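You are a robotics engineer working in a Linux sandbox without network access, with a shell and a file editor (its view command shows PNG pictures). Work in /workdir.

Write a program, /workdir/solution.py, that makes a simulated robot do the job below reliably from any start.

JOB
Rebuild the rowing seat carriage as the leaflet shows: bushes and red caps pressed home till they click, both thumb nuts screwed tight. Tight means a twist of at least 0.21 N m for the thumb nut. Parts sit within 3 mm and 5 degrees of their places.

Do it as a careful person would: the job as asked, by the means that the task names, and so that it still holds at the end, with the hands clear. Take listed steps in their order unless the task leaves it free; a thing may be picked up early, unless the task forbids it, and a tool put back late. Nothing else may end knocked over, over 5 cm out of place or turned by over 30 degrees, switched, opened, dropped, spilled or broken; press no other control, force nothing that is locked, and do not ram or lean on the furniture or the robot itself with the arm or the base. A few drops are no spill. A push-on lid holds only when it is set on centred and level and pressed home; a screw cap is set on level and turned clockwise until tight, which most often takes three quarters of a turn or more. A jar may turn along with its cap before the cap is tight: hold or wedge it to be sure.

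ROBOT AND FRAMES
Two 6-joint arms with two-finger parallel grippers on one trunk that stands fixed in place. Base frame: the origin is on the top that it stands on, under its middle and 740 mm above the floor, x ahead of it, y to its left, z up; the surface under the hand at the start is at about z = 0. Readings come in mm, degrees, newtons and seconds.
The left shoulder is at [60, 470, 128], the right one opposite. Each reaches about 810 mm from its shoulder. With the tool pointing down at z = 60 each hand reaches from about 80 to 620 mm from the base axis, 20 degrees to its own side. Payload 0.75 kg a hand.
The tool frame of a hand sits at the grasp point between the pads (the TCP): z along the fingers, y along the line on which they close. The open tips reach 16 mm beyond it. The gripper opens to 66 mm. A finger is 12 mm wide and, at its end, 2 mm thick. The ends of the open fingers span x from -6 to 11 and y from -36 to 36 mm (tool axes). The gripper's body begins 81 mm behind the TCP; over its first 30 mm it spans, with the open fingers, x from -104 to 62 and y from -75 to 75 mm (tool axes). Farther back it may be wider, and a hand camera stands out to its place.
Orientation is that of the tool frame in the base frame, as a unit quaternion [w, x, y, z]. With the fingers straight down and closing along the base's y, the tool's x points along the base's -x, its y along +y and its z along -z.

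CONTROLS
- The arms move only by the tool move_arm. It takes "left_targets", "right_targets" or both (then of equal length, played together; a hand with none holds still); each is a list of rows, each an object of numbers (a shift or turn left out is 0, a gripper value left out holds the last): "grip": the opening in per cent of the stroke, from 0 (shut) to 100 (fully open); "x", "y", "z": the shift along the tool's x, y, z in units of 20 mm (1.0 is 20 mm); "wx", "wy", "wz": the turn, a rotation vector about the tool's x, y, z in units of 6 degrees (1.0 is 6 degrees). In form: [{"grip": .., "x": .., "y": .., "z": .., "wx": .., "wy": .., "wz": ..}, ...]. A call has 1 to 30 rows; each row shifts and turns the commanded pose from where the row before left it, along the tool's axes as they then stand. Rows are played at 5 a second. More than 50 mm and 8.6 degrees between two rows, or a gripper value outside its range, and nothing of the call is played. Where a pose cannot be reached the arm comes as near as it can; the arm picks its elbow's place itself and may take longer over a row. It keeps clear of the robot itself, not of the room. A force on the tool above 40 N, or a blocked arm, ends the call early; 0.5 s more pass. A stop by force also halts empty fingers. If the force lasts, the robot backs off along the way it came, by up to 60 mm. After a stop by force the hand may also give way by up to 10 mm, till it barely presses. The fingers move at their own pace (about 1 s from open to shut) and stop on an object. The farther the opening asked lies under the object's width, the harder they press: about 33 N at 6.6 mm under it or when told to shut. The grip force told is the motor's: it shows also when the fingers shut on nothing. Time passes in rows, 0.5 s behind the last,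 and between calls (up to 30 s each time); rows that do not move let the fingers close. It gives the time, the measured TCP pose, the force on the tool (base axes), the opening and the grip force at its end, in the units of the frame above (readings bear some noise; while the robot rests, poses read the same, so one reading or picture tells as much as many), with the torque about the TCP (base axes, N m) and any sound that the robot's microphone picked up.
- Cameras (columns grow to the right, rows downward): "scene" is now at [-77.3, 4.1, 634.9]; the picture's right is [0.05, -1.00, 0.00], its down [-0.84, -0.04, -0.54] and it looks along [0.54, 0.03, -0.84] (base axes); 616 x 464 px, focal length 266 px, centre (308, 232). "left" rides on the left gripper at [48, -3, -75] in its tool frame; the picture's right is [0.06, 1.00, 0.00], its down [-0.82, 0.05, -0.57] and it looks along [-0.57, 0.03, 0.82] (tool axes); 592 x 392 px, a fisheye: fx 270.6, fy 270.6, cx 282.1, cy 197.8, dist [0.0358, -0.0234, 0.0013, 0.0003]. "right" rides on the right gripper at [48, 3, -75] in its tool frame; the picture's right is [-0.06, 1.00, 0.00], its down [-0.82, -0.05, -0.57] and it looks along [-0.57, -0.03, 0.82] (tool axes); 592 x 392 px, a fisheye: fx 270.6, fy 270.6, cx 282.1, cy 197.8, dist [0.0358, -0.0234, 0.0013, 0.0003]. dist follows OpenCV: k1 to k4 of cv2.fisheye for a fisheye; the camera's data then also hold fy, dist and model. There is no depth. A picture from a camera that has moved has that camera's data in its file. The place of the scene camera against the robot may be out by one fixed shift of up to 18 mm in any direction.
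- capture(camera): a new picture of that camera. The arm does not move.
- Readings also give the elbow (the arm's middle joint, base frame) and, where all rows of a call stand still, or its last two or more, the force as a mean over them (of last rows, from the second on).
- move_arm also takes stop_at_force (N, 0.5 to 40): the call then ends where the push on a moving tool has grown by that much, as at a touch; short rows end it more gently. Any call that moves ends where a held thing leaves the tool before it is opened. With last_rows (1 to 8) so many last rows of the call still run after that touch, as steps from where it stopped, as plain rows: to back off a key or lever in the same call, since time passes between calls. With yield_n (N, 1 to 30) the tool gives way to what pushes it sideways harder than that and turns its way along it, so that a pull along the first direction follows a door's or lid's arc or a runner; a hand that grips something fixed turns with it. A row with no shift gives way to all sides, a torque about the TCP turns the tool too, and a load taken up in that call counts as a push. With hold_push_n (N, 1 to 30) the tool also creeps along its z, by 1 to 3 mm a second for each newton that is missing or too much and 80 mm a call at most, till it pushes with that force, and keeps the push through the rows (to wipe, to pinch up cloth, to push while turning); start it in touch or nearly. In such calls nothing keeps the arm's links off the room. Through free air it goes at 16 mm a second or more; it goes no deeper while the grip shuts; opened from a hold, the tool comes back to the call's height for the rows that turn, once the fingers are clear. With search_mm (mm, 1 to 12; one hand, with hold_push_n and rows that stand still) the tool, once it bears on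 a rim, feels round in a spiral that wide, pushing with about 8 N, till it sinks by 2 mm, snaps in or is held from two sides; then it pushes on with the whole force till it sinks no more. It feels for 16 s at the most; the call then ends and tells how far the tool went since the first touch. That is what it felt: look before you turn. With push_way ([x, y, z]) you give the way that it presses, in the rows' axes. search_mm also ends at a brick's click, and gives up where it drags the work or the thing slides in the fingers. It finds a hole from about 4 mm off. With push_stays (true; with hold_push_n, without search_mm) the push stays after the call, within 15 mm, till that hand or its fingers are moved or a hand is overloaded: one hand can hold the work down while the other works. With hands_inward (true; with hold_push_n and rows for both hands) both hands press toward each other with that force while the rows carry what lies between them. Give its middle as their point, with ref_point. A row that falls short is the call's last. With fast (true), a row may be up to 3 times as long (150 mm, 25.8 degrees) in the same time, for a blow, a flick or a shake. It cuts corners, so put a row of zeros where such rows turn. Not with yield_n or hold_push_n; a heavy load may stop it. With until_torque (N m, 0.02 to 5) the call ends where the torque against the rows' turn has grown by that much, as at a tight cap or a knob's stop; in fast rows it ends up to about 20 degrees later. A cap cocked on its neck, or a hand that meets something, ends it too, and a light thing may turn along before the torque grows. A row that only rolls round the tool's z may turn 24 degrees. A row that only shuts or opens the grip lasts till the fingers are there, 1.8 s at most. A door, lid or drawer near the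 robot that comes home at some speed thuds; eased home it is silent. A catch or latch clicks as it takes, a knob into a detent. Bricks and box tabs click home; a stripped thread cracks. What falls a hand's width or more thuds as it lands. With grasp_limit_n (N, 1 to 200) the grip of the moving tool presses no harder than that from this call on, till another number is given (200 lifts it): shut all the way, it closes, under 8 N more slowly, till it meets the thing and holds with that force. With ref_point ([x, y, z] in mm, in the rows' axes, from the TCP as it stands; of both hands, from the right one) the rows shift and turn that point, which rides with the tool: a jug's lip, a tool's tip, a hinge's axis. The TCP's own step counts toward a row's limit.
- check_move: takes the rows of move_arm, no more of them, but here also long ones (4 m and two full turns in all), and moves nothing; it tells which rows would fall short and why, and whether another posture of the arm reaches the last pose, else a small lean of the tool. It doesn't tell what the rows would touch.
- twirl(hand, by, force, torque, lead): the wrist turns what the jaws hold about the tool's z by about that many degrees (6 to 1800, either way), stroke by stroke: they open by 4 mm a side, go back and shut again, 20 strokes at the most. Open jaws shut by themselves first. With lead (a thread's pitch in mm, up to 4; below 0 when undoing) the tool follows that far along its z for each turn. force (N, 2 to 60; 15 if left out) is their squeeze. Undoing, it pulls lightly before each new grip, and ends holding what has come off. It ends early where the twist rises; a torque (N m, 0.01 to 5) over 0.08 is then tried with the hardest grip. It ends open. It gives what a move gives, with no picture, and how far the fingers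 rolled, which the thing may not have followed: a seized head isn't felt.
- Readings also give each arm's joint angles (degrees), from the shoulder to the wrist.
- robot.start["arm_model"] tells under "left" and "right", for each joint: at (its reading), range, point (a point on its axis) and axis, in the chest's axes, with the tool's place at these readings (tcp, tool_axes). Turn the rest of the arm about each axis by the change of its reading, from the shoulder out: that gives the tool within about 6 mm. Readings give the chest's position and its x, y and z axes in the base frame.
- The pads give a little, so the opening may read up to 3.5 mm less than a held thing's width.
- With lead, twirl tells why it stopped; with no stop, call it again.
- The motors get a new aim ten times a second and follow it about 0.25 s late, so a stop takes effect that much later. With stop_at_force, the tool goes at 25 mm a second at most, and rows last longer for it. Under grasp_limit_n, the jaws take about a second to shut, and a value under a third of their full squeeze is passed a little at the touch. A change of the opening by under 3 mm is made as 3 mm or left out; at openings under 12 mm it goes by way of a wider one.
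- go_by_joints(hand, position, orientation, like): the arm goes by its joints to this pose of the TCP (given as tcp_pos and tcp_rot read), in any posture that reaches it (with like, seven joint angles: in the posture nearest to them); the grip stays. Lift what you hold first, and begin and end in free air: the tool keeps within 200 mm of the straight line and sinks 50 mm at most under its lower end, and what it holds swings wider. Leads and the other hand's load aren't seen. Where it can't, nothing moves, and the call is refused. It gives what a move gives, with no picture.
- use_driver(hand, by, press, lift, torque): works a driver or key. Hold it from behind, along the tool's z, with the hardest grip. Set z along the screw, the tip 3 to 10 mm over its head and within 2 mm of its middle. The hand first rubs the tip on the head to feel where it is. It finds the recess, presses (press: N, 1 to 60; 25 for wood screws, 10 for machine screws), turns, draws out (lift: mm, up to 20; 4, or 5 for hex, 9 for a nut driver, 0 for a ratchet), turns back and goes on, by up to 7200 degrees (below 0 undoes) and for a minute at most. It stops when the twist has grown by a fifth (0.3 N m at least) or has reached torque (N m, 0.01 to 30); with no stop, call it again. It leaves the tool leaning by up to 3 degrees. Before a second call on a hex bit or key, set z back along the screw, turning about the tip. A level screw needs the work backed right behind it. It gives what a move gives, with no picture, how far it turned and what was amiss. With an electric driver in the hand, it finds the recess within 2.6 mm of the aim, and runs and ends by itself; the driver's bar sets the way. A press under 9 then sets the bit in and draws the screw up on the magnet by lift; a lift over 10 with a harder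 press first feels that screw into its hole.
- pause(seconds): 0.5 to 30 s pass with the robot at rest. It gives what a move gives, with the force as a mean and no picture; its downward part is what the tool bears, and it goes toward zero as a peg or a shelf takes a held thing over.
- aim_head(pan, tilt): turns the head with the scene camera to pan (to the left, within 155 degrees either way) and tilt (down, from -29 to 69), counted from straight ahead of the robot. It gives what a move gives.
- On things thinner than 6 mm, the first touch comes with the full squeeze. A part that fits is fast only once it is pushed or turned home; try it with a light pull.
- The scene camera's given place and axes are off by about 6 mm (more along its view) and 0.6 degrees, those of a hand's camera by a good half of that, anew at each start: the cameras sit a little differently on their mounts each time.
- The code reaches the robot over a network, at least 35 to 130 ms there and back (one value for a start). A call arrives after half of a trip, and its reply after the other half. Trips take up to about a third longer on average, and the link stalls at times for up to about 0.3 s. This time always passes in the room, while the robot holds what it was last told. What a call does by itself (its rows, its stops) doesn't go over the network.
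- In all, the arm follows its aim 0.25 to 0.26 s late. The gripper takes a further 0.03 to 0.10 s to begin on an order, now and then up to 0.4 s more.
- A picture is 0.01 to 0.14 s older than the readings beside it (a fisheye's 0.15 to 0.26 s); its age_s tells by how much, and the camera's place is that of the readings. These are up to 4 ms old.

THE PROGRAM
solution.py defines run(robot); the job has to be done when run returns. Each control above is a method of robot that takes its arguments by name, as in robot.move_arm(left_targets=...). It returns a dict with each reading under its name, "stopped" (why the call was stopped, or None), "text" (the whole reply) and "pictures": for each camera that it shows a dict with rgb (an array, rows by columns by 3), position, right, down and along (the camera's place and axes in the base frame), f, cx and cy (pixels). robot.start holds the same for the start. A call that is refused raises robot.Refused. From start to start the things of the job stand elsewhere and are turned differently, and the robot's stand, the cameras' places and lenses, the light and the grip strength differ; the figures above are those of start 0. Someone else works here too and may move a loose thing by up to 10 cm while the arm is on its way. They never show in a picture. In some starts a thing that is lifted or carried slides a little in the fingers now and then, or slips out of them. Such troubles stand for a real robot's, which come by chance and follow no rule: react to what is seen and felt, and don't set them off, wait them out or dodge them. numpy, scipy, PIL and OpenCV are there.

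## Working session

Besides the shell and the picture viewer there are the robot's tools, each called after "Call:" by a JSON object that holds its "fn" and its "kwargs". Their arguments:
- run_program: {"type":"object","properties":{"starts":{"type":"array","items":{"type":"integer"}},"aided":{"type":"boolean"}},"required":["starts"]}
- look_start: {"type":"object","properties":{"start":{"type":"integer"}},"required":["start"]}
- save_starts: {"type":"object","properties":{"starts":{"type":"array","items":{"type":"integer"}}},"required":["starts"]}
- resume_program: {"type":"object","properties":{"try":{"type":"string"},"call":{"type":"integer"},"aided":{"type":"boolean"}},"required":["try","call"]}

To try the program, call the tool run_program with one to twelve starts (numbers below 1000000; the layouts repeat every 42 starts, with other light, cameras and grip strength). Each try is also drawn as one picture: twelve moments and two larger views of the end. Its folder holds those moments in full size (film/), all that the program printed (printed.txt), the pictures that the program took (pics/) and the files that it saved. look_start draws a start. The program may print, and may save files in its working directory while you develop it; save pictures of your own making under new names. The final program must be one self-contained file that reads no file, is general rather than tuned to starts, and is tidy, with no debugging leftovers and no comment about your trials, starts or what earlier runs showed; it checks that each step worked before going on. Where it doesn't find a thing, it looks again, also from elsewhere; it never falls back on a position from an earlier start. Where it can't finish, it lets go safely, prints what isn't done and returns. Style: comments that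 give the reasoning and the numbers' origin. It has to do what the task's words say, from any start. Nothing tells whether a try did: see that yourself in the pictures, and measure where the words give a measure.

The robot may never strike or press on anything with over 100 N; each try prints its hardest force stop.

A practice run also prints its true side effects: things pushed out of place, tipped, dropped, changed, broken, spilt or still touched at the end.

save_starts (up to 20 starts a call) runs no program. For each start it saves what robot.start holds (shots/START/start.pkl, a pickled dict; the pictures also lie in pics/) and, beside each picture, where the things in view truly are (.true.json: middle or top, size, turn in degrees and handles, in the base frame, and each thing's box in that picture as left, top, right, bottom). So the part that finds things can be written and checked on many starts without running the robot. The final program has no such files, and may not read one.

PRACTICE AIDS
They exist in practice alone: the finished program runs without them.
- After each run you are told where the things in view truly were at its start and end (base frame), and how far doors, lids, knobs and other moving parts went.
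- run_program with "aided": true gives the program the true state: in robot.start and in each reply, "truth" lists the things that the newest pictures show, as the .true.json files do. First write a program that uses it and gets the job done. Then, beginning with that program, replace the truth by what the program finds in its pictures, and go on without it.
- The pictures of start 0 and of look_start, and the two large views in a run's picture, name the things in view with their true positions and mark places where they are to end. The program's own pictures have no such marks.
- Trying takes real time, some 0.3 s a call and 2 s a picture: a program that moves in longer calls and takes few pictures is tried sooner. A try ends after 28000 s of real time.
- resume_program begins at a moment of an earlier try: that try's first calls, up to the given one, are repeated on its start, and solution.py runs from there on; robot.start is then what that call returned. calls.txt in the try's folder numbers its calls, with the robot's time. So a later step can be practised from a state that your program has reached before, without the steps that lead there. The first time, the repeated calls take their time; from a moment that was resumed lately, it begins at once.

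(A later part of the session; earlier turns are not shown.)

```bash
cd /workdir; ls; wc -l src/*; cat src/70_job.py
```

```text
build.py
dev
pics
runs
shots
solution.py
src
src_ctx3
src_run020
src_run023
start0
tmp
    91 src/10_base.py
   223 src/20_view.py
   409 src/30_arm.py
    90 src/40_things.py
   200 src/45_parts.py
    53 src/47_plate.py
   223 src/50_room.py
   381 src/60_hand.py
   572 src/70_job.py
  2242 total


# ------------------------------------------------------------------ fetching parts

class Bench:
    """Both hands and what they know of the table: finds a part and gets it into the right hand."""

    def __init__(self, robot):
        self.robot, self.belief = robot, Belief()
        self.room = Room(self.belief)
        self.left, self.right = self.hands = [Hand(robot, hand, self.room) for hand in ("left", "right")]
        self.failed = []        # the places where going for the wanted part has come to nothing

    def scene_pose(self, stated, state):
        return nudge(stated, state[self.belief.at["scene"]])

    def scene(self):
        return View(self.robot.capture(camera="scene")["pictures"]["scene"])

    def survey(self):
        """Find the frame and the parts, and learn the errors of both arms."""
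        belief = self.belief
        for hand in self.hands:
            hand.find_fingers(self.robot.start["pictures"][hand.hand])
            hand.jump(hand.home)
        for pan, tilt in ((0, 60), (-15, 52), (15, 66)):
            self.robot.aim_head(pan=pan, tilt=tilt)
            view = self.scene()
            rough = spot_frame(view)
            if rough is not None:
                break
        else:
            raise Trouble("the frame is not in sight")
        belief.mean[belief.at["frame"]] = rough

        def place_of(state):
            return invert(self.scene_pose(view.pose, state)) @ belief.frame(state)

        start = search_edges(view, DECK_EDGES, place_of, belief.mean, belief.cov, greyness(view), (4, 3, 2))
        fit = fit_edges(view, lambda _: DECK_EDGES, place_of, belief.mean, belief.cov, (3, 2, 1.5), to_wood, start)
        say("scene frame", fit.share, fit.state[:9])  #DEV
        belief.mean, belief.cov = fit.state, fit.cov
        self.study(view)
        for hand in self.hands:
            hand.get_bearings()
            hand.rest()
        self.study(view)

    def study(self, scene):
        """List the parts and map the table anew from a picture of the scene camera."""
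        room, view = self.room, scene.without([])
        view.pose = self.scene_pose(scene.pose, self.belief.mean)
        room.clear()
        if not room.lid and not self.holder(PLATE):
            off_tray = (abs(carry(invert(self.belief.frame()), GROUND)[..., :2]) > TRAY_HALF).any(-1)
            place = spot_plate(view, off_tray & (length(GROUND - self.right.chain.shoulder) < 720))
            room.loose += [] if place is None else [Part(PLATE, place)]
        room.notice(view)
        room.carve(view)
        say("loose", *[f"{p.kind.name} {p.middle[:2].round()} {off_upright(p.axis):.0f} {p.score:.2f};" for p in room.loose if p.score > .5])  #DEV

    def overview(self):
        for hand in self.hands:
            hand.rest()
        self.study(self.scene())

    def holder(self, kind):
        return next((hand for hand in self.hands if hand.load is not None and hand.load.kind is kind), None)

    def use(self, hand):
        """Only one arm is over the table at a time."""
        (self.left if hand is self.right else self.right).rest()
        return hand

    def take_note(self, view):
        self.room.notice(view, 320)
        self.room.carve(view, 330)
        say("   sees", *[f"{p.kind.name} {p.middle} {off_upright(p.axis):.0f} {p.score:.2f};" for p in self.room.loose if p.close or p.kind in self.room.upset])  #DEV

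    def look_round(self, point, aside=0.0):
        """Look down on a place with the nearer hand, or with the right one wherever that reaches."""
        hand = self.right if length(point[:2] - self.right.chain.shoulder[:2]) < 600 else self.left
        view = self.use(hand).look_down(point * [1, 1, 0], 175, aside)
        # What seemed to be clutter from afar may turn out to be open table with the part on it.
        self.room.carve(view, 330)
        self.take_note(view)

    def search(self, kind):
        """Ever wider looks for a part that is missing; yields after each."""
        self.overview()
        yield True
        self.room.upset.add(kind)
        self.overview()
        yield True
        middle = self.belief.frame()[:3, 3]
        spots = [spot for spot in GROUND[15::35, 20::35].reshape(-1, 3) if self.room.on_table(spot)]
        for point, aside in [(middle, 70), (middle, -70), *sorted(zip(spots, repeat(0)), key=lambda item: length(item[0] - middle))]:
            self.look_round(point, aside)
            yield True
        self.failed.clear()

    def failures(self, part):
        return sum(length(part.middle - place) < 12 + part.kind.radius for place in self.failed)

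    def candidate(self, kind):
        """The part of this kind that is easiest to take, the hand for it, and the grasp's yaw and tilt; or None."""
        best = 80, None
        for hand, part in product((self.right, self.left), self.room.loose):
            cell = cells_of(part.middle)
            if part.kind is kind and (part.sure or self.room.top[cell]) and not (part.close and self.room.clutter[cell]):
                # The left hand has to pass the part on, a poor match may be no part at all,
                # and one that has fallen on the frame is in the way.
                doubt = 25 * self.failures(part) + (0 if part.sure else 30 * ramp(part.score, 0.7, 0.4))
                in_the_way = part.middle[2] > DECK and part.score > 0.75
                extra = 3 * (hand is self.left) + doubt - 8 * part.close - 20 * in_the_way
                cost, *grasp = hand.best_grasp(part, best[0] - extra)
                if grasp[0] is not None:
                    best = cost + extra, (part, hand, *grasp)
        if best[1]: say("candidate", kind.name, best[0], best[1][1].hand, best[1][0].middle, best[1][0].axis, best[1][0].score, *best[1][2:])  #DEV
        return best[1]

    def measure(self, view, part):
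        """Refine the pose of a part that lies loose. Gives the share of its edges that fit."""
        kind, upset = part.kind, part.kind in self.room.upset

        def fitted(place):
            start = Part(kind, place)
            spread = [4, 4, 2, 6, 6, 12] if start.lies else [4, 4, 2, 0.3, 0.3, 10 if kind.flutes else 0]
            place, share = fit_part(view, view.pose, start, spread)
            return share * (0.5 if upset and wrong_end(view, view.pose, kind, place) else 1), place

        # A part that may have fallen is tried the other way round, and then in every attitude.
        others = [[part.end_for_end()] * (not (kind.reversible or part.ends_known)),
                  [part.resting(axes, view.pose[:3, 3]) for axes in kind.attitudes(30)]]
        share, place = fitted(part.place)
        for starts, enough, better in zip(others * upset, (1, 0.72), (0.04, 0.12)):
            if starts and share < enough:
                other = max(map(fitted, starts), key=lambda fit: fit[0])
                say("   other", share, other[0], other[1][:3, 2])  #DEV
                share, place = other if other[0] > share + better else (share, place)
        say("   near", share, step_to(place, part.place))  #DEV
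        if share > 0.45:
            part.place, part.ends_known = place, share > 0.62
        return share

    def go_for(self, part, hand, yaw, tilt):
        """One step toward a round part: a look from near, or a look from nearer still and the grasp.

        False if the step has shown nothing that is worth going on with.
        """
        kind = part.kind
        self.use(hand)
        if not part.close:
            self.take_note(hand.look_from(hand.above(part, hand.grasp(part, yaw, min(tilt, 24)), 85 - kind.height)))
            return any(other.close and other.kind is kind and length(other.middle - part.middle) < 30
                       for other in self.room.loose)
        share = self.measure(hand.look_from(hand.above(part, hand.grasp(part, yaw, tilt), 22), kind.opening), part)
        # A part that may lie any way is matched more easily by chance. In poor light the edges may
        # never be clear; the part's colour has then placed it well enough.
        if share < (0.6 if part.lies else 0.45) and not (self.failures(part) > 1 and part.score > 0.75):
            part.close = False
            return False
        _, *grasp = hand.best_grasp(part)
        if grasp[0] is None:
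            return False
        tool, axis = hand.grasp(part, *grasp), part.axis
        # The arm's errors change with its posture, so a grasp from elsewhere needs a look of its own.
        if length(step_to(tool, hand.tool())[3:]) > 50:
            self.measure(hand.look_from(hand.above(part, tool, 22), kind.opening), part)
            if part.axis @ axis < 0.9:
                return False
            tool = hand.grasp(part, grasp[0] + part.lies * wrap(heading(part.axis) - heading(axis)), grasp[1])
        hand.take(part, tool)
        self.room.loose.remove(part)
        hand.withdraw(25)
        return True

    def pick(self, kind):
        """Take a round part of this kind with either hand."""
        search = self.search(kind)
        for _ in range(80):
            choice, worthwhile = self.candidate(kind), False
            if choice is None:
                if next(search, False):
                    continue
                break
            try:
                worthwhile = self.go_for(*choice)
            finally:
                if not worthwhile:
                    self.failed.append(choice[0].middle)
                    if self.failures(choice[0]) > 1:
                        self.room.upset.add(kind)
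            if self.holder(kind):
                return
        raise Trouble(f"no {kind.name} is found within reach")

    def pick_plate(self):
        """Find out which side the plate's flange is on and how it leans, and take it by the flange."""
        hand = self.use(self.right)
        for aside in (0, 60, -60, 120):
            part = next((part for part in self.room.loose if part.kind is PLATE), None)
            if part is not None:
                view = hand.look_down(part.middle, 190, aside)
                part.place, share = max((fit_part(view, view.pose, Part(PLATE, part.place @ pose(axes=turn(Z * yaw))),
                                                  [8, 8, 8, 6, 6, 4], reaches=(12, 8, 5, 3, 2)) for yaw in (0, 180)),
                                        key=lambda fit: fit[1])
                say("   plate", share, part.middle, part.axis * 57.3, heading(part.place[:3, 0]))  #DEV
                if share > 0.72:
                    break
            self.overview()
        else:
            raise Trouble("the side plate is not found")
        part.close = True
        self.take_note(view)
        cost, *grasp = hand.best_grasp(part)
        say("candidate plate", cost, *grasp)  #DEV
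        if grasp[0] is None:
            raise Trouble("the side plate is out of reach")
        view = hand.look_from(hand.above(part, hand.grasp(part, *grasp), 25), PLATE.opening)
        place, share = fit_part(view, view.pose, part, [3, 3, 3, 2, 2, 1])
        say("   near", share, step_to(place, part.place))  #DEV
        if share < 0.6:
            raise Trouble("the side plate is no longer where it was")
        part.place = place
        hand.take(part, hand.grasp(part, *grasp))
        self.room.loose.remove(part)
        hand.withdraw(50)

    def hand_over(self, hand):
        """Put the held part down where the right hand can best take it."""
        spots = GROUND[::5, ::5].reshape(-1, 3)
        spots = spots[(length(spots - self.right.chain.shoulder) < 570) & (length(spots - hand.chain.shoulder) < 700)]
        spots = spots[self.room.on_table(spots)]
        # A gripper that is tilted far needs more room.
        askew = abs(hand.skew(hand.load.kind, hand.load.axis)) > 20
        room = self.room.clearance(spots[:, None] + (60 if askew else 15) * spokes(8) + 5 * Z).min(1)
        way = length(spots - hand.tool()[:3, 3]) + length(spots - self.belief.frame()[:3, 3])
        points, best, wanted = gripper_points(round(hand.width + 11)), (80, None), 1.2
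        for index in np.argsort(way + 20 * (40 - room))[:60]:
            tools = {yaw: hand.setting_down(spots[index], yaw) for yaw in range(0, 360, 30)}
            costs = sorted((hand.awkwardness(tool, points) + (40 - room[index]) / 8, yaw) for yaw, tool in tools.items())
            for cost, yaw in costs:
                part = hand.as_left(tools[yaw])
                more, *grasp = self.right.best_grasp(part, best[0] - cost)
                if grasp[0] is not None:
                    best, wanted = (cost + more, (spots[index], yaw)), 7 if part.lies else 1.2
                if not part.lies:
                    break
            if best[0] < wanted:
                break
        if best[1] is None:
            raise Trouble("no free place to put a part down")
        say("hand over", *best)  #DEV
        hand.put_down(*best[1])

    def fetch(self, kind):
        """Get a part of this kind into the right hand, held from straight above."""
        for _ in range(8):
            if not self.holder(kind):
                self.pick_plate() if kind is PLATE else self.pick(kind)
            hand = self.use(self.holder(kind))
            hand.look()
            if kind is PLATE or (hand is self.right and off_upright(-hand.load.axis) < 8):
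                return
            self.hand_over(hand)
        raise Trouble(f"could not get a good hold of a {kind.name}")


# ------------------------------------------------------------------ the job

# seat is the height of a part's underside when it is home; until it is pressed or screwed it stands higher by 'proud'.
Step = namedtuple("Step", "kind pin seat proud")
STEPS = [Step(kind, pin, seat, proud) for kind, pins, seat, proud in (
    (RING, AXLES, DECK, 0), (SEAT_ROLLER, AXLES, 36, 0), (BUSH, AXLES, 74, 10), (GUIDE_ROLLER, THIN_PINS, DECK, 0),
    (SLEEVE, THIN_PINS, 50, 0), (PLATE, [ALL_PINS], 90.5, 0), (NUT, AXLES, 94.5, 6.5), (CAP, THIN_PINS, 94.5, 6)) for pin in pins]


class Job(Bench):
    """The leaflet's steps, each done with the right hand, which alone reaches all four pins."""

    PRESS = 38.0        # just under the force at which the robot ends a move
    TWIST = 0.38        # 0.21 N m are asked for; the wrist's friction adds 0.06 to the reading, and its noise 0.04
    THREAD = 1700.0     # the degrees from the start of a nut's thread to its seat

    def on_pin(self, step, height, yaw=0.0):
        return self.belief.frame() @ pose([step.pin.x, step.pin.y, height], turn(Z * yaw))

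    def holding_at(self, step, height, yaw):
        """The tool pose in which the held part is on its pin at this height."""
        return self.on_pin(step, height, yaw) @ invert(self.right.load.place)

    def tips_at(self, step, height, yaw):
        """The tool pose in which the fingertips straddle a pin at this height."""
        return self.on_pin(step, height, yaw) @ pose([PAD_X, 0, TIP], leaning(0))

    def best_yaw(self, step, tool_at, opening, tried=()):
        """The turn about a pin at which the gripper has room and its camera sees the frame.

        tool_at(yaw) is the lowest pose; tried lists the headings from which it has not worked.
        """
        hand, points = self.right, gripper_points(round(opening))
        inward = heading(self.belief.frame()[:3, 3] - self.on_pin(step, 0)[:3, 3])

        def cost(yaw):
            tool = tool_at(yaw)
            facing = heading(-tool[:3, 0])
            again = sum(abs(wrap(facing - other)) < 40 for other in tried)
            # A nut needs enough roll ahead of it to take its thread before it is first let go.
            wound = max(hand.chain.angles(tool)[5] + 30, 0) / 50 if step.kind is NUT and hand.load else 0
            return (hand.awkwardness(tool, points, step.pin, (0, 25, step.pin.top - step.seat + 20))
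                    + abs(wrap(facing - inward)) / 150 + 2 * again + wound)

        return min(range(0, 360, 15), key=cost)

    def aim(self, step):
        """Bring the held part to just above its pin. Gives its turn about the pin."""
        hand, top = self.right, step.pin.top
        if step.kind is PLATE:
            # The plate hides what is under it, so the look is taken with it held off to one side.
            yaw, aside = 0, -80 * self.belief.frame()[:3, 0]
        else:
            yaw = self.best_yaw(step, lambda yaw: self.holding_at(step, step.seat, yaw), hand.width + 11, self.tried)
            aside = 0
        hand.travel(hand.nearest(shifted(self.holding_at(step, top + 22, yaw), aside)))
        self.tried.append(heading(-hand.tool()[:3, 0]))
        self.belief.loosen("frame", [0.5, 0.5, 0.3])
        if not hand.see_frame(hand.look()):
            raise Trouble("the frame is not seen where it was")
        if step.kind is PLATE:
            hand.settle(self.holding_at(step, top + 18, yaw), 3)
            hand.look()
        hand.settle(hand.raised(self.holding_at(step, top, yaw), 7))
        return yaw

    def feel_for_pin(self, push):
        self.right.play([{}] * 3, hold_push_n=push, search_mm=4)
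        say("   search", self.right.reading["stopped"], *[l for l in self.right.reading["text"].splitlines() if "first touch" in l or "heard" in l], invert(self.belief.frame())[:3] @ self.right.carried.place[:, 3])  #DEV
        self.right.check_load()

    def lower(self, step, yaw):
        """Lower the held part over its pin as far as it slides."""
        hand, plate = self.right, step.kind is PLATE
        bores = [[pin.x, pin.y, 0] for pin in AXLES + THIN_PINS] if plate else [[0, 0, 0]]
        for attempt in range(2 if plate else 4):
            if attempt:
                self.feel_for_pin(8)
            hand.reach(self.holding_at(step, step.seat + step.proud - 2, yaw), 4, force=10 if plate else 14)
            if plate:
                # If it rests on the ends of the pins it twists in the pads, which only the camera can tell.
                hand.look()
            if carry(hand.carried.place, bores)[:, 2].max() < step.pin.smooth:
                return
        raise Trouble(f"the {step.kind.name} does not go over its pin")

    def push_on(self, step, yaw):
        """Push the held cap on. The arm gives by up to 25 mm under the full force, so the aim lies that much deeper."""
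        hand = self.right
        hand.reach(self.holding_at(step, step.seat - 25, yaw), 27, self.PRESS)
        if not hand.clicked and hand.carried.place[2, 3] > step.seat + step.proud + 2:
            self.feel_for_pin(15)

    def start_thread(self, step, yaw):
        """Set the held nut on its axle, lean on it lightly, and turn it about its own axis to take the thread."""
        hand = self.right
        hand.reach(self.holding_at(step, step.seat, yaw), 2, force=5)
        height, path = hand.carried.place[2, 3] - 3, [hand.angles]
        by = min(200, 150 - hand.angles[5])
        for turned in np.linspace(0, by, int(abs(by) / 8) + 2):
            path.append(hand.spared(hand.solve(self.holding_at(step, height, yaw - turned)), path[-1], np.array([1.5, 2])))
        hand.follow(path[1:2])
        hand.follow(path[2:], until_torque=self.TWIST)
        self.turned += hand.angles[5] - path[0][5]
        say("   thread", self.turned, hand.reading["stopped"], carry(invert(self.belief.frame()), hand.carried.place[:3, 3]))  #DEV
        # A nut that has taken its thread stands on the axle's middle. Any other would fall when it is let go.
        view, lid = hand.look(), self.room.lid.place
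        plate, share = fit_part(view, view.pose, Part(PLATE, self.belief.frame() @ lid), [3, 3, 3, 0.7, 0.7, 0.7])
        x, y, z = carry(lid @ invert(plate), hand.carried.place[:3, 3])
        say("   on axle", share, np.array([x - step.pin.x, y - step.pin.y, z]))  #DEV
        if self.turned < 250 and np.hypot(x - step.pin.x, y - step.pin.y) > (3 if share > 0.55 else 5.5):
            hand.roll(-self.turned - 5, 12)
            raise Trouble("the thumb nut has not taken its thread")

    def tighten(self):
        """Turn on in small steps, as the wrist adds up to 0.3 N m a degree. True once the twist reads enough twice."""
        hand, firm = self.right, 0
        for _ in range(32):
            if firm < 2 and hand.angles[5] < 168:
                hand.roll(0 if firm else 0.8)
                firm = firm + 1 if hand.twist > self.TWIST else 0
                say("   tighten", hand.angles[5], hand.twist)  #DEV
        return firm == 2

    def screw(self, step):
        """Screw down the nut that is between the fingers, stroke by stroke. True once it is tight."""
        hand = self.right
        for _ in range(9):
            # Going back by whole flutes, the pads meet the knob as they left it.
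            hand.grip(NUT.opening - 2)
            hand.roll(-45 * ((hand.angles[5] + 168) // 45))
            facing = heading(-hand.tool()[:3, 0])
            hand.settle(pose(self.on_pin(step, step.seat + 14 + TIP)[:3, 3], leaning(facing)), 1)
            hand.grip(0)
            if not hand.holds(NUT):
                break
            # A stop takes 0.3 s, so the stroke that may reach the seat is a slow one.
            before = hand.angles[5]
            free = hand.roll(150 - before, 24 if self.turned < self.THREAD - 450 else 9, until_torque=0.2)
            tight = not free and self.tighten()
            self.turned += hand.angles[5] - before
            say("   stroke", self.turned, free, tight, hand.width, 100 * hand.reading["right_torque"][2], *[l for l in hand.reading["text"].splitlines() if "heard" in l])  #DEV
            if tight:
                return True
        return False

    def put_on(self, step, yaw):
        """Bring the held part down on its pin, let it go, and note whether it was felt or heard to be home."""
        hand, kind = self.right, step.kind
        hand.clicked = False
        {NUT: self.start_thread, CAP: self.push_on}.get(kind, self.lower)(step, yaw)
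        self.home = hand.clicked if step.proud else hand.carried.place[2, 3] < step.seat + 5
        hand.load = None
        self.mount(step)
        if kind is NUT:
            self.home = self.screw(step)
        hand.grip(kind.opening - 1)
        clear = max(step.pin.top, step.seat + kind.height) + (48 if kind is PLATE else 22)
        hand.withdraw(clear - carry(hand.tool(), TIP * Z)[2])

    def mount(self, step):
        self.mounted = Part(step.kind, pose([step.pin.x, step.pin.y, step.seat]))
        self.room.fitted.append(self.mounted)

    def unmount(self):
        self.room.fitted.remove(self.mounted)
        self.mounted = None

    def press(self, step):
        """Press a bush or a cap home with the fingertips. True if it clicked."""
        hand, top = self.right, step.seat + step.kind.height
        # On a bush the tips stand on the flange, either side of the axle's end.
        opening = 17 if step.kind is BUSH else 6
        yaw = self.best_yaw(step, lambda yaw: self.tips_at(step, top, yaw), opening, ())
        hand.travel(hand.nearest(self.tips_at(step, top + step.proud + 22, yaw)), opening)
        hand.settle(hand.raised(self.tips_at(step, top + step.proud, yaw), 7))
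        hand.clicked = False
        hand.reach(self.tips_at(step, top - 25, yaw), 26, self.PRESS)
        hand.withdraw(top + step.proud + 25 - carry(hand.tool(), TIP * Z)[2])
        return hand.clicked

    def inspect(self, step):
        """The part that is seen on a pin, or None. Looks from a second and third side if need be."""
        hand, kind, tried = self.right, step.kind, []
        spread = [1.5, 1.5, 4, 2, 2, 1] if kind is PLATE else [1, 1, 4, 0.3, 0.3, 10 if kind.flutes else 0]
        for look in range(3):
            if look or length(hand.tool()[:2, 3] - self.on_pin(step, 0)[:2, 3]) > 70:
                yaw = self.best_yaw(step, lambda yaw: self.tips_at(step, 125, yaw), STROKE, tried)
                view = hand.look_from(self.tips_at(step, 200 if kind is PLATE else 145, yaw))
            else:
                hand.grip(STROKE) if hand.width < kind.opening - 3 else None
                view = hand.look()
            tried.append(heading(-hand.tool()[:3, 0]))
            place, share = max((fit_part(view, view.pose, Part(kind, self.on_pin(step, height)), spread)
                                for height in {step.seat, step.seat + (step.proud or 10)}), key=lambda fit: fit[1])
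            say("   check", share, step_to(place, self.on_pin(step, step.seat)))  #DEV
            if share > 0.5:
                return Part(kind, place)
        return None

    def secure(self, step):
        """See that the part on a pin is down on its seat and, where it has to be, pressed or screwed fast."""
        kind = step.kind
        if kind is BUSH and not self.home:
            self.home = self.press(step)
        for attempt in range(4):
            part = self.inspect(step)
            if part is None and self.home:
                return
            if part is None:
                self.unmount()
                self.room.upset.add(kind)
                raise Trouble(f"the {kind.name} is not on its pin")
            # The eye judges a height to about 3 mm, so it overrules the hand only where it clearly differs.
            high = carry(part.place, kind.hull)[:, 2].max() - step.seat - kind.height
            if (self.home and high < 7) or (not step.proud and high < 4):
                return
            if kind in (BUSH, CAP):
                # What is low and stays silent under a second full push has clicked before.
                self.home = self.press(step) or (high < 3 and attempt > 0)
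            else:
                self.regrip(step, part)
        raise Trouble(f"the {kind.name} does not go home")

    def regrip(self, step, part):
        """Take a part again that has stuck on its pin or is not yet tight, and go on with it."""
        hand = self.right
        yaw = (hand.best_grasp(part)[1] if step.kind is PLATE else
               self.best_yaw(step, lambda yaw: hand.grasp(part, yaw, 0), step.kind.opening))
        tool = hand.grasp(part, yaw, 0)
        hand.travel(hand.nearest(hand.above(part, tool, max(25, step.pin.top + 20 - part.middle[2]))), step.kind.opening)
        hand.take(part, tool)
        self.unmount()
        self.put_on(step, heading((invert(self.belief.frame()) @ part.place)[:3, 0]) * (step.kind is not PLATE))

    def recover(self, step):
        """Get the hands clear after a mishap, and find out where things now are."""
        fell = None
        for hand in self.hands:
            if hand.load is not None and not hand.holds(hand.load.kind):
                fell, hand.load = hand.carried, None
                self.room.upset.add(fell.kind)
            for _ in range(4):
                if hand.gap(hand.angles, hand.shape(hand.width)) < hand.MARGIN:
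                    hand.withdraw(30)
        if fell and self.mounted is None and length(fell.middle[:2] - self.on_pin(step, 0)[:2, 3]) < 80:
            self.use(self.right)
            if self.inspect(step):
                self.mount(step)
        if self.mounted is not None or self.holder(PLATE):
            return
        if self.right.load is not None and self.tried:
            self.right.get_bearings()
            return
        self.overview()
        if fell:
            self.look_round(fell.middle)

    def do(self, step):
        self.mounted, self.home, self.tried, self.turned = None, False, [], 0.0
        self.failed, trouble = [], None
        for _ in range(10):
            try:
                if trouble:
                    self.recover(step)
                if self.mounted is None:
                    self.fetch(step.kind)
                    self.turned = 0.0
                    self.put_on(step, self.aim(step))
                self.secure(step)
                return
            except (Trouble, self.robot.Refused) as error:
                trouble = error
                say("TROUBLE", error)  #DEV
        raise Trouble(trouble)

    def finish(self):
        """Put back what is still held, and take both hands away."""
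        for hand in self.hands:
            with suppress(Trouble, self.robot.Refused):
                if hand.load is not None:
                    self.use(hand).put_back()
        for hand in self.hands:
            with suppress(Trouble, self.robot.Refused):
                if self.room.field is not None:
                    hand.rest()


def run(robot):
    robot = logged(robot)  #DEV
    job, done = Job(robot), 0
    try:
        job.survey()
        for step in STEPS:
            say("STEP", done, step.kind.name); checkpoint(job, done)  #DEV
            job.do(step)
            done += 1
            if step.kind is PLATE:
                # What lay under the plate is now in sight.
                job.overview()
    except (Trouble, robot.Refused) as trouble:
        print(f"Stopped: {trouble}. Not done: {', '.join(step.kind.name for step in STEPS[done:])}.")
    job.finish()
```

```bash
cd /workdir; cat src/60_hand.py
```

```text
# ------------------------------------------------------------------ handling

class Hand(Arm):
    """An arm that keeps clear of the room while it looks, takes and puts down."""

    MARGIN = 18.0       # kept from everything on the way; fast moves stray by about 10 mm
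    TOUCH = 8.0         # the force that tells a touch from the joints' friction
    TILTS = -40, 48     # with the fingertips on the table, a greater tilt brings a camera down on it

    def __init__(self, robot, hand, room):
        super().__init__(robot, hand, room.belief)
        self.room = room
        self.origin = None      # the tool pose at which the held part was taken,
        self.as_taken = None    # and the part's pose in the tool's axes just then
        # High over its own side of the table, out of the way of the scene camera and the other arm.
        self.home = self.chain.angles(pose(self.chain.shoulder * [1, 1, 0] + [170, 0, 330], leaning(0)))

    @property
    def carried(self):
        """The held part, in the base's axes."""
        return Part(self.load.kind, self.tool() @ self.load.place)

    def shape(self, opening):
        points = gripper_points(round(opening))
        return points if self.load is None else np.vstack([points, carry(self.load.place, self.load.kind.hull)])

    def gap(self, angles, points, floor=0.0):
        """How near these tool points, or the forearm's underside, come to anything."""
        elbow, wrist, _ = self.chain.links(angles)
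        points = np.vstack([carry(self.tool(angles), points), np.linspace(wrist, elbow, 10) - 35 * Z])
        return min(self.room.clearance(points).min(), points[:, 2].min() - floor)

    def nearest(self, tool, like=0.0):
        """The joint readings for a true pose, or for the nearest one within reach, without a full turn from 'like'."""
        read = tool @ invert(self.tool(self.chain.angles(tool))) @ self.chain.pose(self.chain.angles(tool))
        angles = self.solve(shifted(tool, self.chain.drawn_in(read)))
        return np.clip(like + wrap(angles - like), self.chain.low, self.chain.high)

    def route(self, goal, points):
        """Stations on the way to these joint readings: up, across as low as is safe, and down."""
        far = max(length(self.tool(goal)[:3, 3] - self.tool()[:3, 3]) / 22, abs(goal - self.angles).max() / 9)
        times = np.linspace(0, 1, int(far) + 3)
        direct = self.angles + times[:, None] * (goal - self.angles)
        # On a long way the empty hand passes over the tallest part, since any of them may have been moved.
        floor = SEAT_ROLLER.height if self.load is None and len(times) > 6 else 0

        def station(index, lift, pull):
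            tool, t = self.tool(direct[index]), times[index]
            inward = unit((self.chain.shoulder - tool[:3, 3]) * [1, 1, 0])
            return self.nearest(shifted(tool, lift * Z + pull * min(4 * t, 4 - 4 * t, 1) * inward), direct[index])

        for pull in (0, 70, 140, 210):
            lifts = [next((lift for lift in range(0, 300, 15)
                           if self.gap(station(index, lift, pull), points, floor) >= self.MARGIN), None)
                     for index in range(1, len(times) - 1)]
            if None not in lifts:
                break
        else:
            raise Trouble("no free way for the arm")
        # Each height is reached a station early and left a station late, and the way never dips in between.
        lifts = np.array([0, 0, *lifts, 0, 0])
        lifts = np.maximum.reduce([lifts[:-2], lifts[1:-1], lifts[2:]])
        lifts = np.minimum(np.maximum.accumulate(lifts), np.maximum.accumulate(lifts[::-1])[::-1])
        way = [(0, lifts[0] / 2), *enumerate(lifts), (-1, lifts[-1] / 2)]
        return [station(index, lift, pull) for index, lift in way] + [goal]

    def travel(self, goal, opening=None):
        """Go to these joint readings through free air."""
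        opening = opening if self.load is None else None
        if abs(goal - self.angles).max() < 1 and abs((opening or self.width) - self.width) < 3:
            return
        points = self.shape(max(opening or 0, self.width))
        if not self.sure and self.gap(self.angles, points) > 8:
            self.jump(self.angles)
        if not self.swing(self.route(goal, points), opening=opening):
            raise Trouble(self.reading["stopped"])

    def rest(self):
        self.travel(self.home)

    def settle(self, goal, tolerance=0.6):
        """Go straight to a near pose, then set right by the wrist what the large joints have missed."""
        if not self.sure:
            self.jump(self.angles)
        aim, leans = goal, (1.0, 0.0)
        for _ in range(6):
            if not self.slide(aim, 8, leans):
                raise Trouble(self.reading["stopped"])
            miss = carry(goal, self.focus) - carry(self.tool(), self.focus)
            say("   settle", miss, step_to(goal, self.tool())[3:])  #DEV
            high_enough = abs(miss[2]) < 3.5
            if high_enough and length(miss[:2]) < tolerance:
                return
            aim, leans = shifted(goal, -miss[2] * high_enough * Z), (self.LEAN, self.LEAN)
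            tolerance += 0.2
        if length(miss) > 8:
            raise Trouble("the arm does not get where it should")

    def raised(self, tool, height):
        """The pose from which the shoulder alone brings the tool down to this one."""
        angles = self.solve(tool)
        angles[1] -= np.degrees(height / (500 * self.chain.levers(angles)[0]))
        return self.tool(angles)

    def reach(self, goal, enough, force=TOUCH):
        """Go straight toward a pose until something is touched. Gives the way left to go along the tool.

        The joints' friction can feign a touch or hold the arm short, so it goes on for as long
        as it gets any farther and more than 'enough' is left.
        """
        left = np.inf
        for _ in range(6):
            self.slide(goal, pace=5, stop_at_force=force)
            miss = carry(goal, self.focus) - carry(self.tool(), self.focus)
            left, before = miss @ goal[:3, 2], left
            say("   reach", miss, step_to(goal, self.tool())[3:], self.reading[self.hand + "_force"], (self.reading["stopped"] or "")[:5], *[l for l in self.reading["text"].splitlines() if "heard" in l])  #DEV
            self.check_load()
            if self.clicked or left < enough or left > before - 1:
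                break
        return left

    def withdraw(self, distance, way=None):
        """Back off along the fingers or, with a load, straight up."""
        tool = self.tool()
        if way is None:
            way = -tool[:3, 2] if self.load is None else Z
        if not self.slide(self.tool(self.nearest(shifted(tool, distance * way), self.angles))):
            raise Trouble(self.reading["stopped"])

    def get_clear(self):
        """Back off until there is room all round. Where the robot bars the usual way, go by the roomiest one."""
        for _ in range(4):
            points = self.shape(self.width)
            if self.gap(self.angles, points) < self.MARGIN:
                try:
                    self.withdraw(30)
                except Trouble:
                    self.withdraw(30, max(unit(spokes(8) + Z), key=lambda way: self.room.clearance(
                        carry(shifted(self.tool(), 15 * way), points)).min()))

    def awkwardness(self, tool, points, skip=None, back=(0, 15, 40)):
        """A cost for working at this pose, from the joints' limits and the room left round the gripper."""
        line = [shifted(tool, -distance * tool[:3, 2]) for distance in back]
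        angles = [self.solve(line[0], 1), self.solve(line[-1], 1)]
        slack = min(map(self.chain.slack, angles))
        barred = any(length(step_to(tool, other) * [0.4, 0.4, 0.2, 1, 1, 1]) < 28 for other in self.barred)
        if slack < 1 or barred or abs(angles[0][5] - angles[1][5]) > 90:
            return np.inf
        gap = self.room.clearance(np.array([carry(place, points) for place in line]), skip).min()
        roll = abs(angles[0][5]) / 300 + abs(angles[0][5] - self.angles[5]) / 500
        return 2 * ramp(slack, 14, 0) ** 2 + roll + (max(12 - gap, 0) / 5) ** 2

    # -------------------------------------------------------------- looking

    def look(self):
        """A picture in which the held part, too, is marked as hiding the room."""
        view = self.picture()
        if self.load is not None:
            self.see_load(view)
            view.cover(view.pixels(carry(invert(self.mount()) @ self.load.place, self.load.kind.hull)))
        return view

    def look_from(self, tool, opening=STROKE):
        """Take a picture from this tool pose or, to be safe, from farther back along the fingers or higher up."""
        points, best = self.shape(opening), (np.inf, None)
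        for shift in [*np.outer(range(0, 250, 15), -tool[:3, 2]), *np.outer(range(15, 400, 15), Z)]:
            if length(shift) < best[0]:
                angles = self.nearest(shifted(tool, shift))
                gap = self.gap(angles, points)
                # Beside something tall no height gives the full margin, and a third of it has to do.
                cost = length(shift) + 8 * max(self.MARGIN - gap, 0)
                best = (cost, angles) if gap > self.MARGIN / 3 and cost < best[0] else best
        if best[1] is not None:
            self.travel(best[1], opening)
        return self.look()

    def look_down(self, point, height, aside=0.0):
        """A picture of a point's surroundings from above. The camera sees best a little ahead of the fingers."""
        axes = leaning(heading(point - self.chain.shoulder) + aside)
        return self.look_from(pose(point + axes @ [0.2 * height, 0, -height], axes))

    def fit_load(self, view):
        """The held part's pose in the fingers, and the share of its edges that fit.

        It can slide along the fingers and turn about their closing line.
        """
        load, pivot = self.load, pose([PAD_X, 0, TIP - 5])
        # The plate's weight also twists it in the pads, and a knob turns until two of its ribs lie on each.
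        spread = np.array([1.5, 0.3, 1.5, 3 if load.kind is PLATE else 0.5, 1.3, 6 if load.kind.flutes else 0.4])
        held = invert(pivot) @ self.as_taken
        squared = Part(load.kind, nudge(pivot, step_to(load.place @ invert(held), pivot) * (spread > 1)) @ held)
        place, share = fit_part(view, self.mount(), squared, spread, pivot[:3, 3])
        # A larger slide is believed only if it fits clearly better and leaves the part between the fingertips.
        for scale, reaches in (([2, 1, 2, 1.5, 4, 1], (7, 5, 3, 2)), ([3.5, 1, 3.5, 3, 12, 1], (20, 12, 5, 3, 2))):
            if share < 0.78:
                wider = fit_part(view, self.mount(), squared, spread * scale, pivot[:3, 3], reaches)
                if wider[1] > share + 0.12 and load.kind.distance(carry(invert(wider[0]), [PAD_X, 0, TIP - 2])) < 2:
                    place, share = wider
        return place, share

    def see_load(self, view):
        """Learn how the part sits in the fingers and, if it may have fallen before, which way up it is."""
        self.check_load()
        load = self.load
        place, share = self.fit_load(view)
        if load.kind in self.room.upset and share > 0.45 and wrong_end(view, self.mount(), load.kind, place):
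            say("   wrong end in the fingers", share)  #DEV
            load.place = self.as_taken = Part(load.kind, self.as_taken).turned(180 * Y)
            place, share = self.fit_load(view)
        say("   load", load.kind.name, share, place[:3, 3], place[:3, 2] * 57.3, self.width)  #DEV
        if share > 0.45:
            load.place, load.close = place, True
        elif load.kind is PLATE and not load.close:
            raise Trouble("the side plate is not seen in the fingers")

    def see_frame(self, view):
        """Refine the belief from the outline of the frame, or of the side plate on it. True if it was seen."""
        belief, lid = self.belief, self.room.lid
        view = view.without(self.room.silhouettes(view, self.room.on_frame()))
        edges_of, strength = (PLATE.edges, any_change) if lid else (lambda _: DECK_EDGES, to_wood)

        def place_of(state):
            return invert(self.camera(state)) @ belief.frame(state) @ (lid.place if lid else pose())

        start = search_edges(view, edges_of(place_of(belief.mean)), place_of, belief.mean, belief.cov, greyness(view))
        fit = max((fit_edges(view, edges_of, place_of, belief.mean, belief.cov, (4, 2.5, 1.5), strength, state)
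                   for state in (start, belief.mean)), key=lambda fit: fit.share)
        before = invert(belief.frame()) @ self.tool()  #DEV
        keep("frame", view, eye=view.pose, result=invert(place_of(fit.state)), share=fit.share)  #DEV
        if fit.share > 0.55:
            belief.mean, belief.cov = fit.state, fit.cov
        say("   frame", self.hand, fit.share, fit.count, step_to(invert(belief.frame()) @ self.tool(), before))  #DEV
        return fit.share > 0.55

    def get_bearings(self):
        """Look at the frame from several postures, which shows the errors of the joints."""
        seen = 0
        for yaw, tilt in ((0, 0), (-45, 10), (45, 25)):
            middle = carry(self.belief.frame(), DECK * Z)
            for more in range(0, 45, 5):
                axes = leaning(heading(middle - self.chain.shoulder) + yaw, tilt + more)
                tool = pose(middle - (150 + more) * axes[:, 2], axes)
                if self.chain.slack(self.solve(tool)) > 3:
                    break
            self.belief.loosen("frame", [0.2, 0.2, 0.1])
            seen += self.see_frame(self.look_from(tool))
        if seen < 2:
            raise Trouble(f"the {self.hand} hand's camera does not find the frame")

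    # -------------------------------------------------------------- taking and putting down

    @staticmethod
    def grasp(part, yaw, tilt):
        """The tool pose that takes a round part across its axis, or the side plate by the middle of its flange."""
        kind = part.kind
        if kind is PLATE:
            axes = leaning(yaw, tilt)
            flange = [kind.half[0] - kind.thickness / 2, 0, kind.thickness + 7.5]
            return part.place @ pose(flange - axes @ [PAD_X, 0, TIP - 5], axes)
        hold = kind.holds[0 if part.lies or part.axis[2] > 0 else -1]
        depth = min((kind.height - hold) / 2, 5)
        # A part that lies is taken by its middle, unless one end is the wider.
        off_middle = (hold + depth - kind.height / 2) * (part.axis * (kind.side < 90) if part.lies else Z)
        if kind.flutes and not part.lies:
            yaw -= (yaw - heading(part.place[:3, 0]) + 22.5) % 45 - 22.5
        axes = leaning(yaw, tilt)
        # A nut is taken on the wrist's axis, about which it will be turned.
        tool = pose(part.middle + off_middle - axes @ [0 if kind.flutes else PAD_X, 0, TIP - depth], axes)
        lowest = carry(tool, finger_corners(0, 1)[:4])[:, 2].min()
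        return shifted(tool, max(part.middle[2] - kind.rise(part.axis) + 1.5 - lowest, 0) * Z)

    @staticmethod
    def above(part, tool, gap):
        """The tool drawn back along the fingers until their tips are this far above the part's top."""
        top = carry(part.place, part.kind.hull)[:, 2].max()
        return shifted(tool, (top + gap - carry(tool, TIP * Z)[2]) / tool[2, 2] * tool[:3, 2])

    @staticmethod
    def skew(kind, axis):
        """The tool's tilt at which a part stands upright that has this axis in the tool's axes."""
        tilt = heading([-axis[2], -axis[0]])
        return wrap(2 * tilt) / 2 if kind.reversible else tilt

    def grasp_cost(self, part, yaw, tilt):
        """A part taken askew has to be stood up and taken again; one taken upside down, to be laid down before that."""
        if part.kind is PLATE:
            return abs(tilt) / 8
        skew = self.skew(part.kind, part.axis @ leaning(yaw, tilt))
        # A part that falls up to 7 degrees short of upright rights itself when it is let go.
        beyond = max(self.TILTS[0] - skew, skew - self.TILTS[1]) - 7
        if beyond < 0:
            return 3 * (abs(skew) > 6) + abs(skew) / 20 + (part.lies and tilt > 24)
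        return 16 + tilt / 50 if beyond < 90 else np.inf

    def best_grasp(self, part, limit=np.inf):
        """Cost, yaw and tilt of the least awkward grasp, if it costs less than the limit."""
        if part.kind is PLATE:
            yaws = [90, -90]
        elif part.lies:
            yaws = heading(part.axis) + np.array([0, 180])
        else:
            yaws = heading(part.middle - self.chain.shoulder) + np.arange(-165, 166, 15)
        points, best = gripper_points(round(part.kind.opening)), (limit, None, None)
        for cost, *grasp in sorted((self.grasp_cost(part, yaw, tilt), yaw, tilt)
                                   for yaw in yaws for tilt in (0, 12, -12, 24, -24, 36, *self.TILTS)):
            if cost >= best[0]:
                break
            cost += self.awkwardness(self.grasp(part, *grasp), points, part)
            if cost < best[0]:
                best = cost, *grasp
        return best

    def grip(self, opening):
        self.play([{"grip": float(np.clip(100 * opening / STROKE, 0, 100))}])

    def holds(self, kind):
        """Whether the fingers are as far apart as this kind of part keeps them; the pads give by up to 3.5 mm."""
        return self.width > max(kind.widths[0] - 5, 1.5) and "left the tool" not in (self.reading["stopped"] or "")

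    def check_load(self):
        if self.load is not None and not self.holds(self.load.kind):
            raise Trouble(f"the {self.load.kind.name} has slipped from the fingers")

    def take(self, part, tool):
        """Close the fingers on a part from a pose close above it."""
        self.settle(self.above(part, tool, 7), 1.5)
        short = self.reach(tool, 3)
        if short < -3:
            self.settle(tool, 1.5)
        # Fingers that have come down on something beside the part may still be low enough to take it.
        above_tips = carry(part.place, part.kind.hull)[:, 2].max() - carry(self.tool(), TIP * Z)[2]
        if short > (9 if above_tips > 7 and part.kind is not PLATE else 4):
            raise Trouble(f"the fingers met something above the {part.kind.name}")
        self.grip(0)
        say("   grip", self.width, self.reading[self.hand + "_grip_force"], self.reading[self.hand + "_force"])  #DEV
        if not self.holds(part.kind) or self.width > part.kind.widths[1] + 2:
            self.grip(part.kind.opening)
            raise Trouble(f"the fingers missed the {part.kind.name}")
        # Closing centres the part between the pads and squares it to them.
        miss = step_to(invert(self.tool()) @ tool, pose()) * [1, 0, 1, 0, 1, 0]
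        self.origin, self.as_taken = tool, nudge(pose(), miss) @ invert(tool) @ part.place
        self.load = Part(part.kind, self.as_taken)

    def let_go(self):
        """Open the fingers and draw them back over the part's top."""
        part, self.load = self.carried, None
        self.grip(self.width + 11)
        self.withdraw(length(self.above(part, self.tool(), 22)[:3, 3] - self.tool()[:3, 3]))

    def setting_down(self, foot, yaw):
        """The tool pose, with this heading, in which the held part stands on a point or, if it cannot, lies there."""
        load = self.load
        tilt = self.skew(load.kind, load.axis)
        if not self.TILTS[0] - 15 < tilt < self.TILTS[1] + 15:
            tilt -= 90 * np.sign(tilt)
        axes = leaning(yaw, np.clip(tilt, *self.TILTS))
        return pose(foot + load.kind.rise(axes @ load.axis) * Z - axes @ load.middle, axes)

    def as_left(self, tool):
        """The held part as it will rest when it is let go at this tool pose."""
        part = Part(self.load.kind, tool @ self.load.place)
        part.ends_known = part.lies     # the ends of one that stands are easily told again
        axes = turn(Z * heading(part.axis)) @ turn(Y * part.kind.side * part.lies)
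        middle = part.middle * [1, 1, 0] + part.kind.rise(axes[:, 2]) * Z
        part.place = pose(middle - axes[:, 2] * part.kind.height / 2, axes)
        return part

    def put_down(self, foot, yaw):
        self.travel(self.solve(self.setting_down(foot + 25 * Z, yaw)))
        self.look()
        if self.reach(self.setting_down(foot - 8 * Z, yaw), 10, force=5) > 16:
            raise Trouble(f"something is in the way of the {self.load.kind.name}")
        self.room.loose.append(self.as_left(self.tool()))
        self.let_go()

    def put_back(self):
        self.travel(self.nearest(shifted(self.origin, 50 * Z)))
        self.reach(shifted(self.origin, -5 * Z), 7, force=5)
        self.let_go()
```

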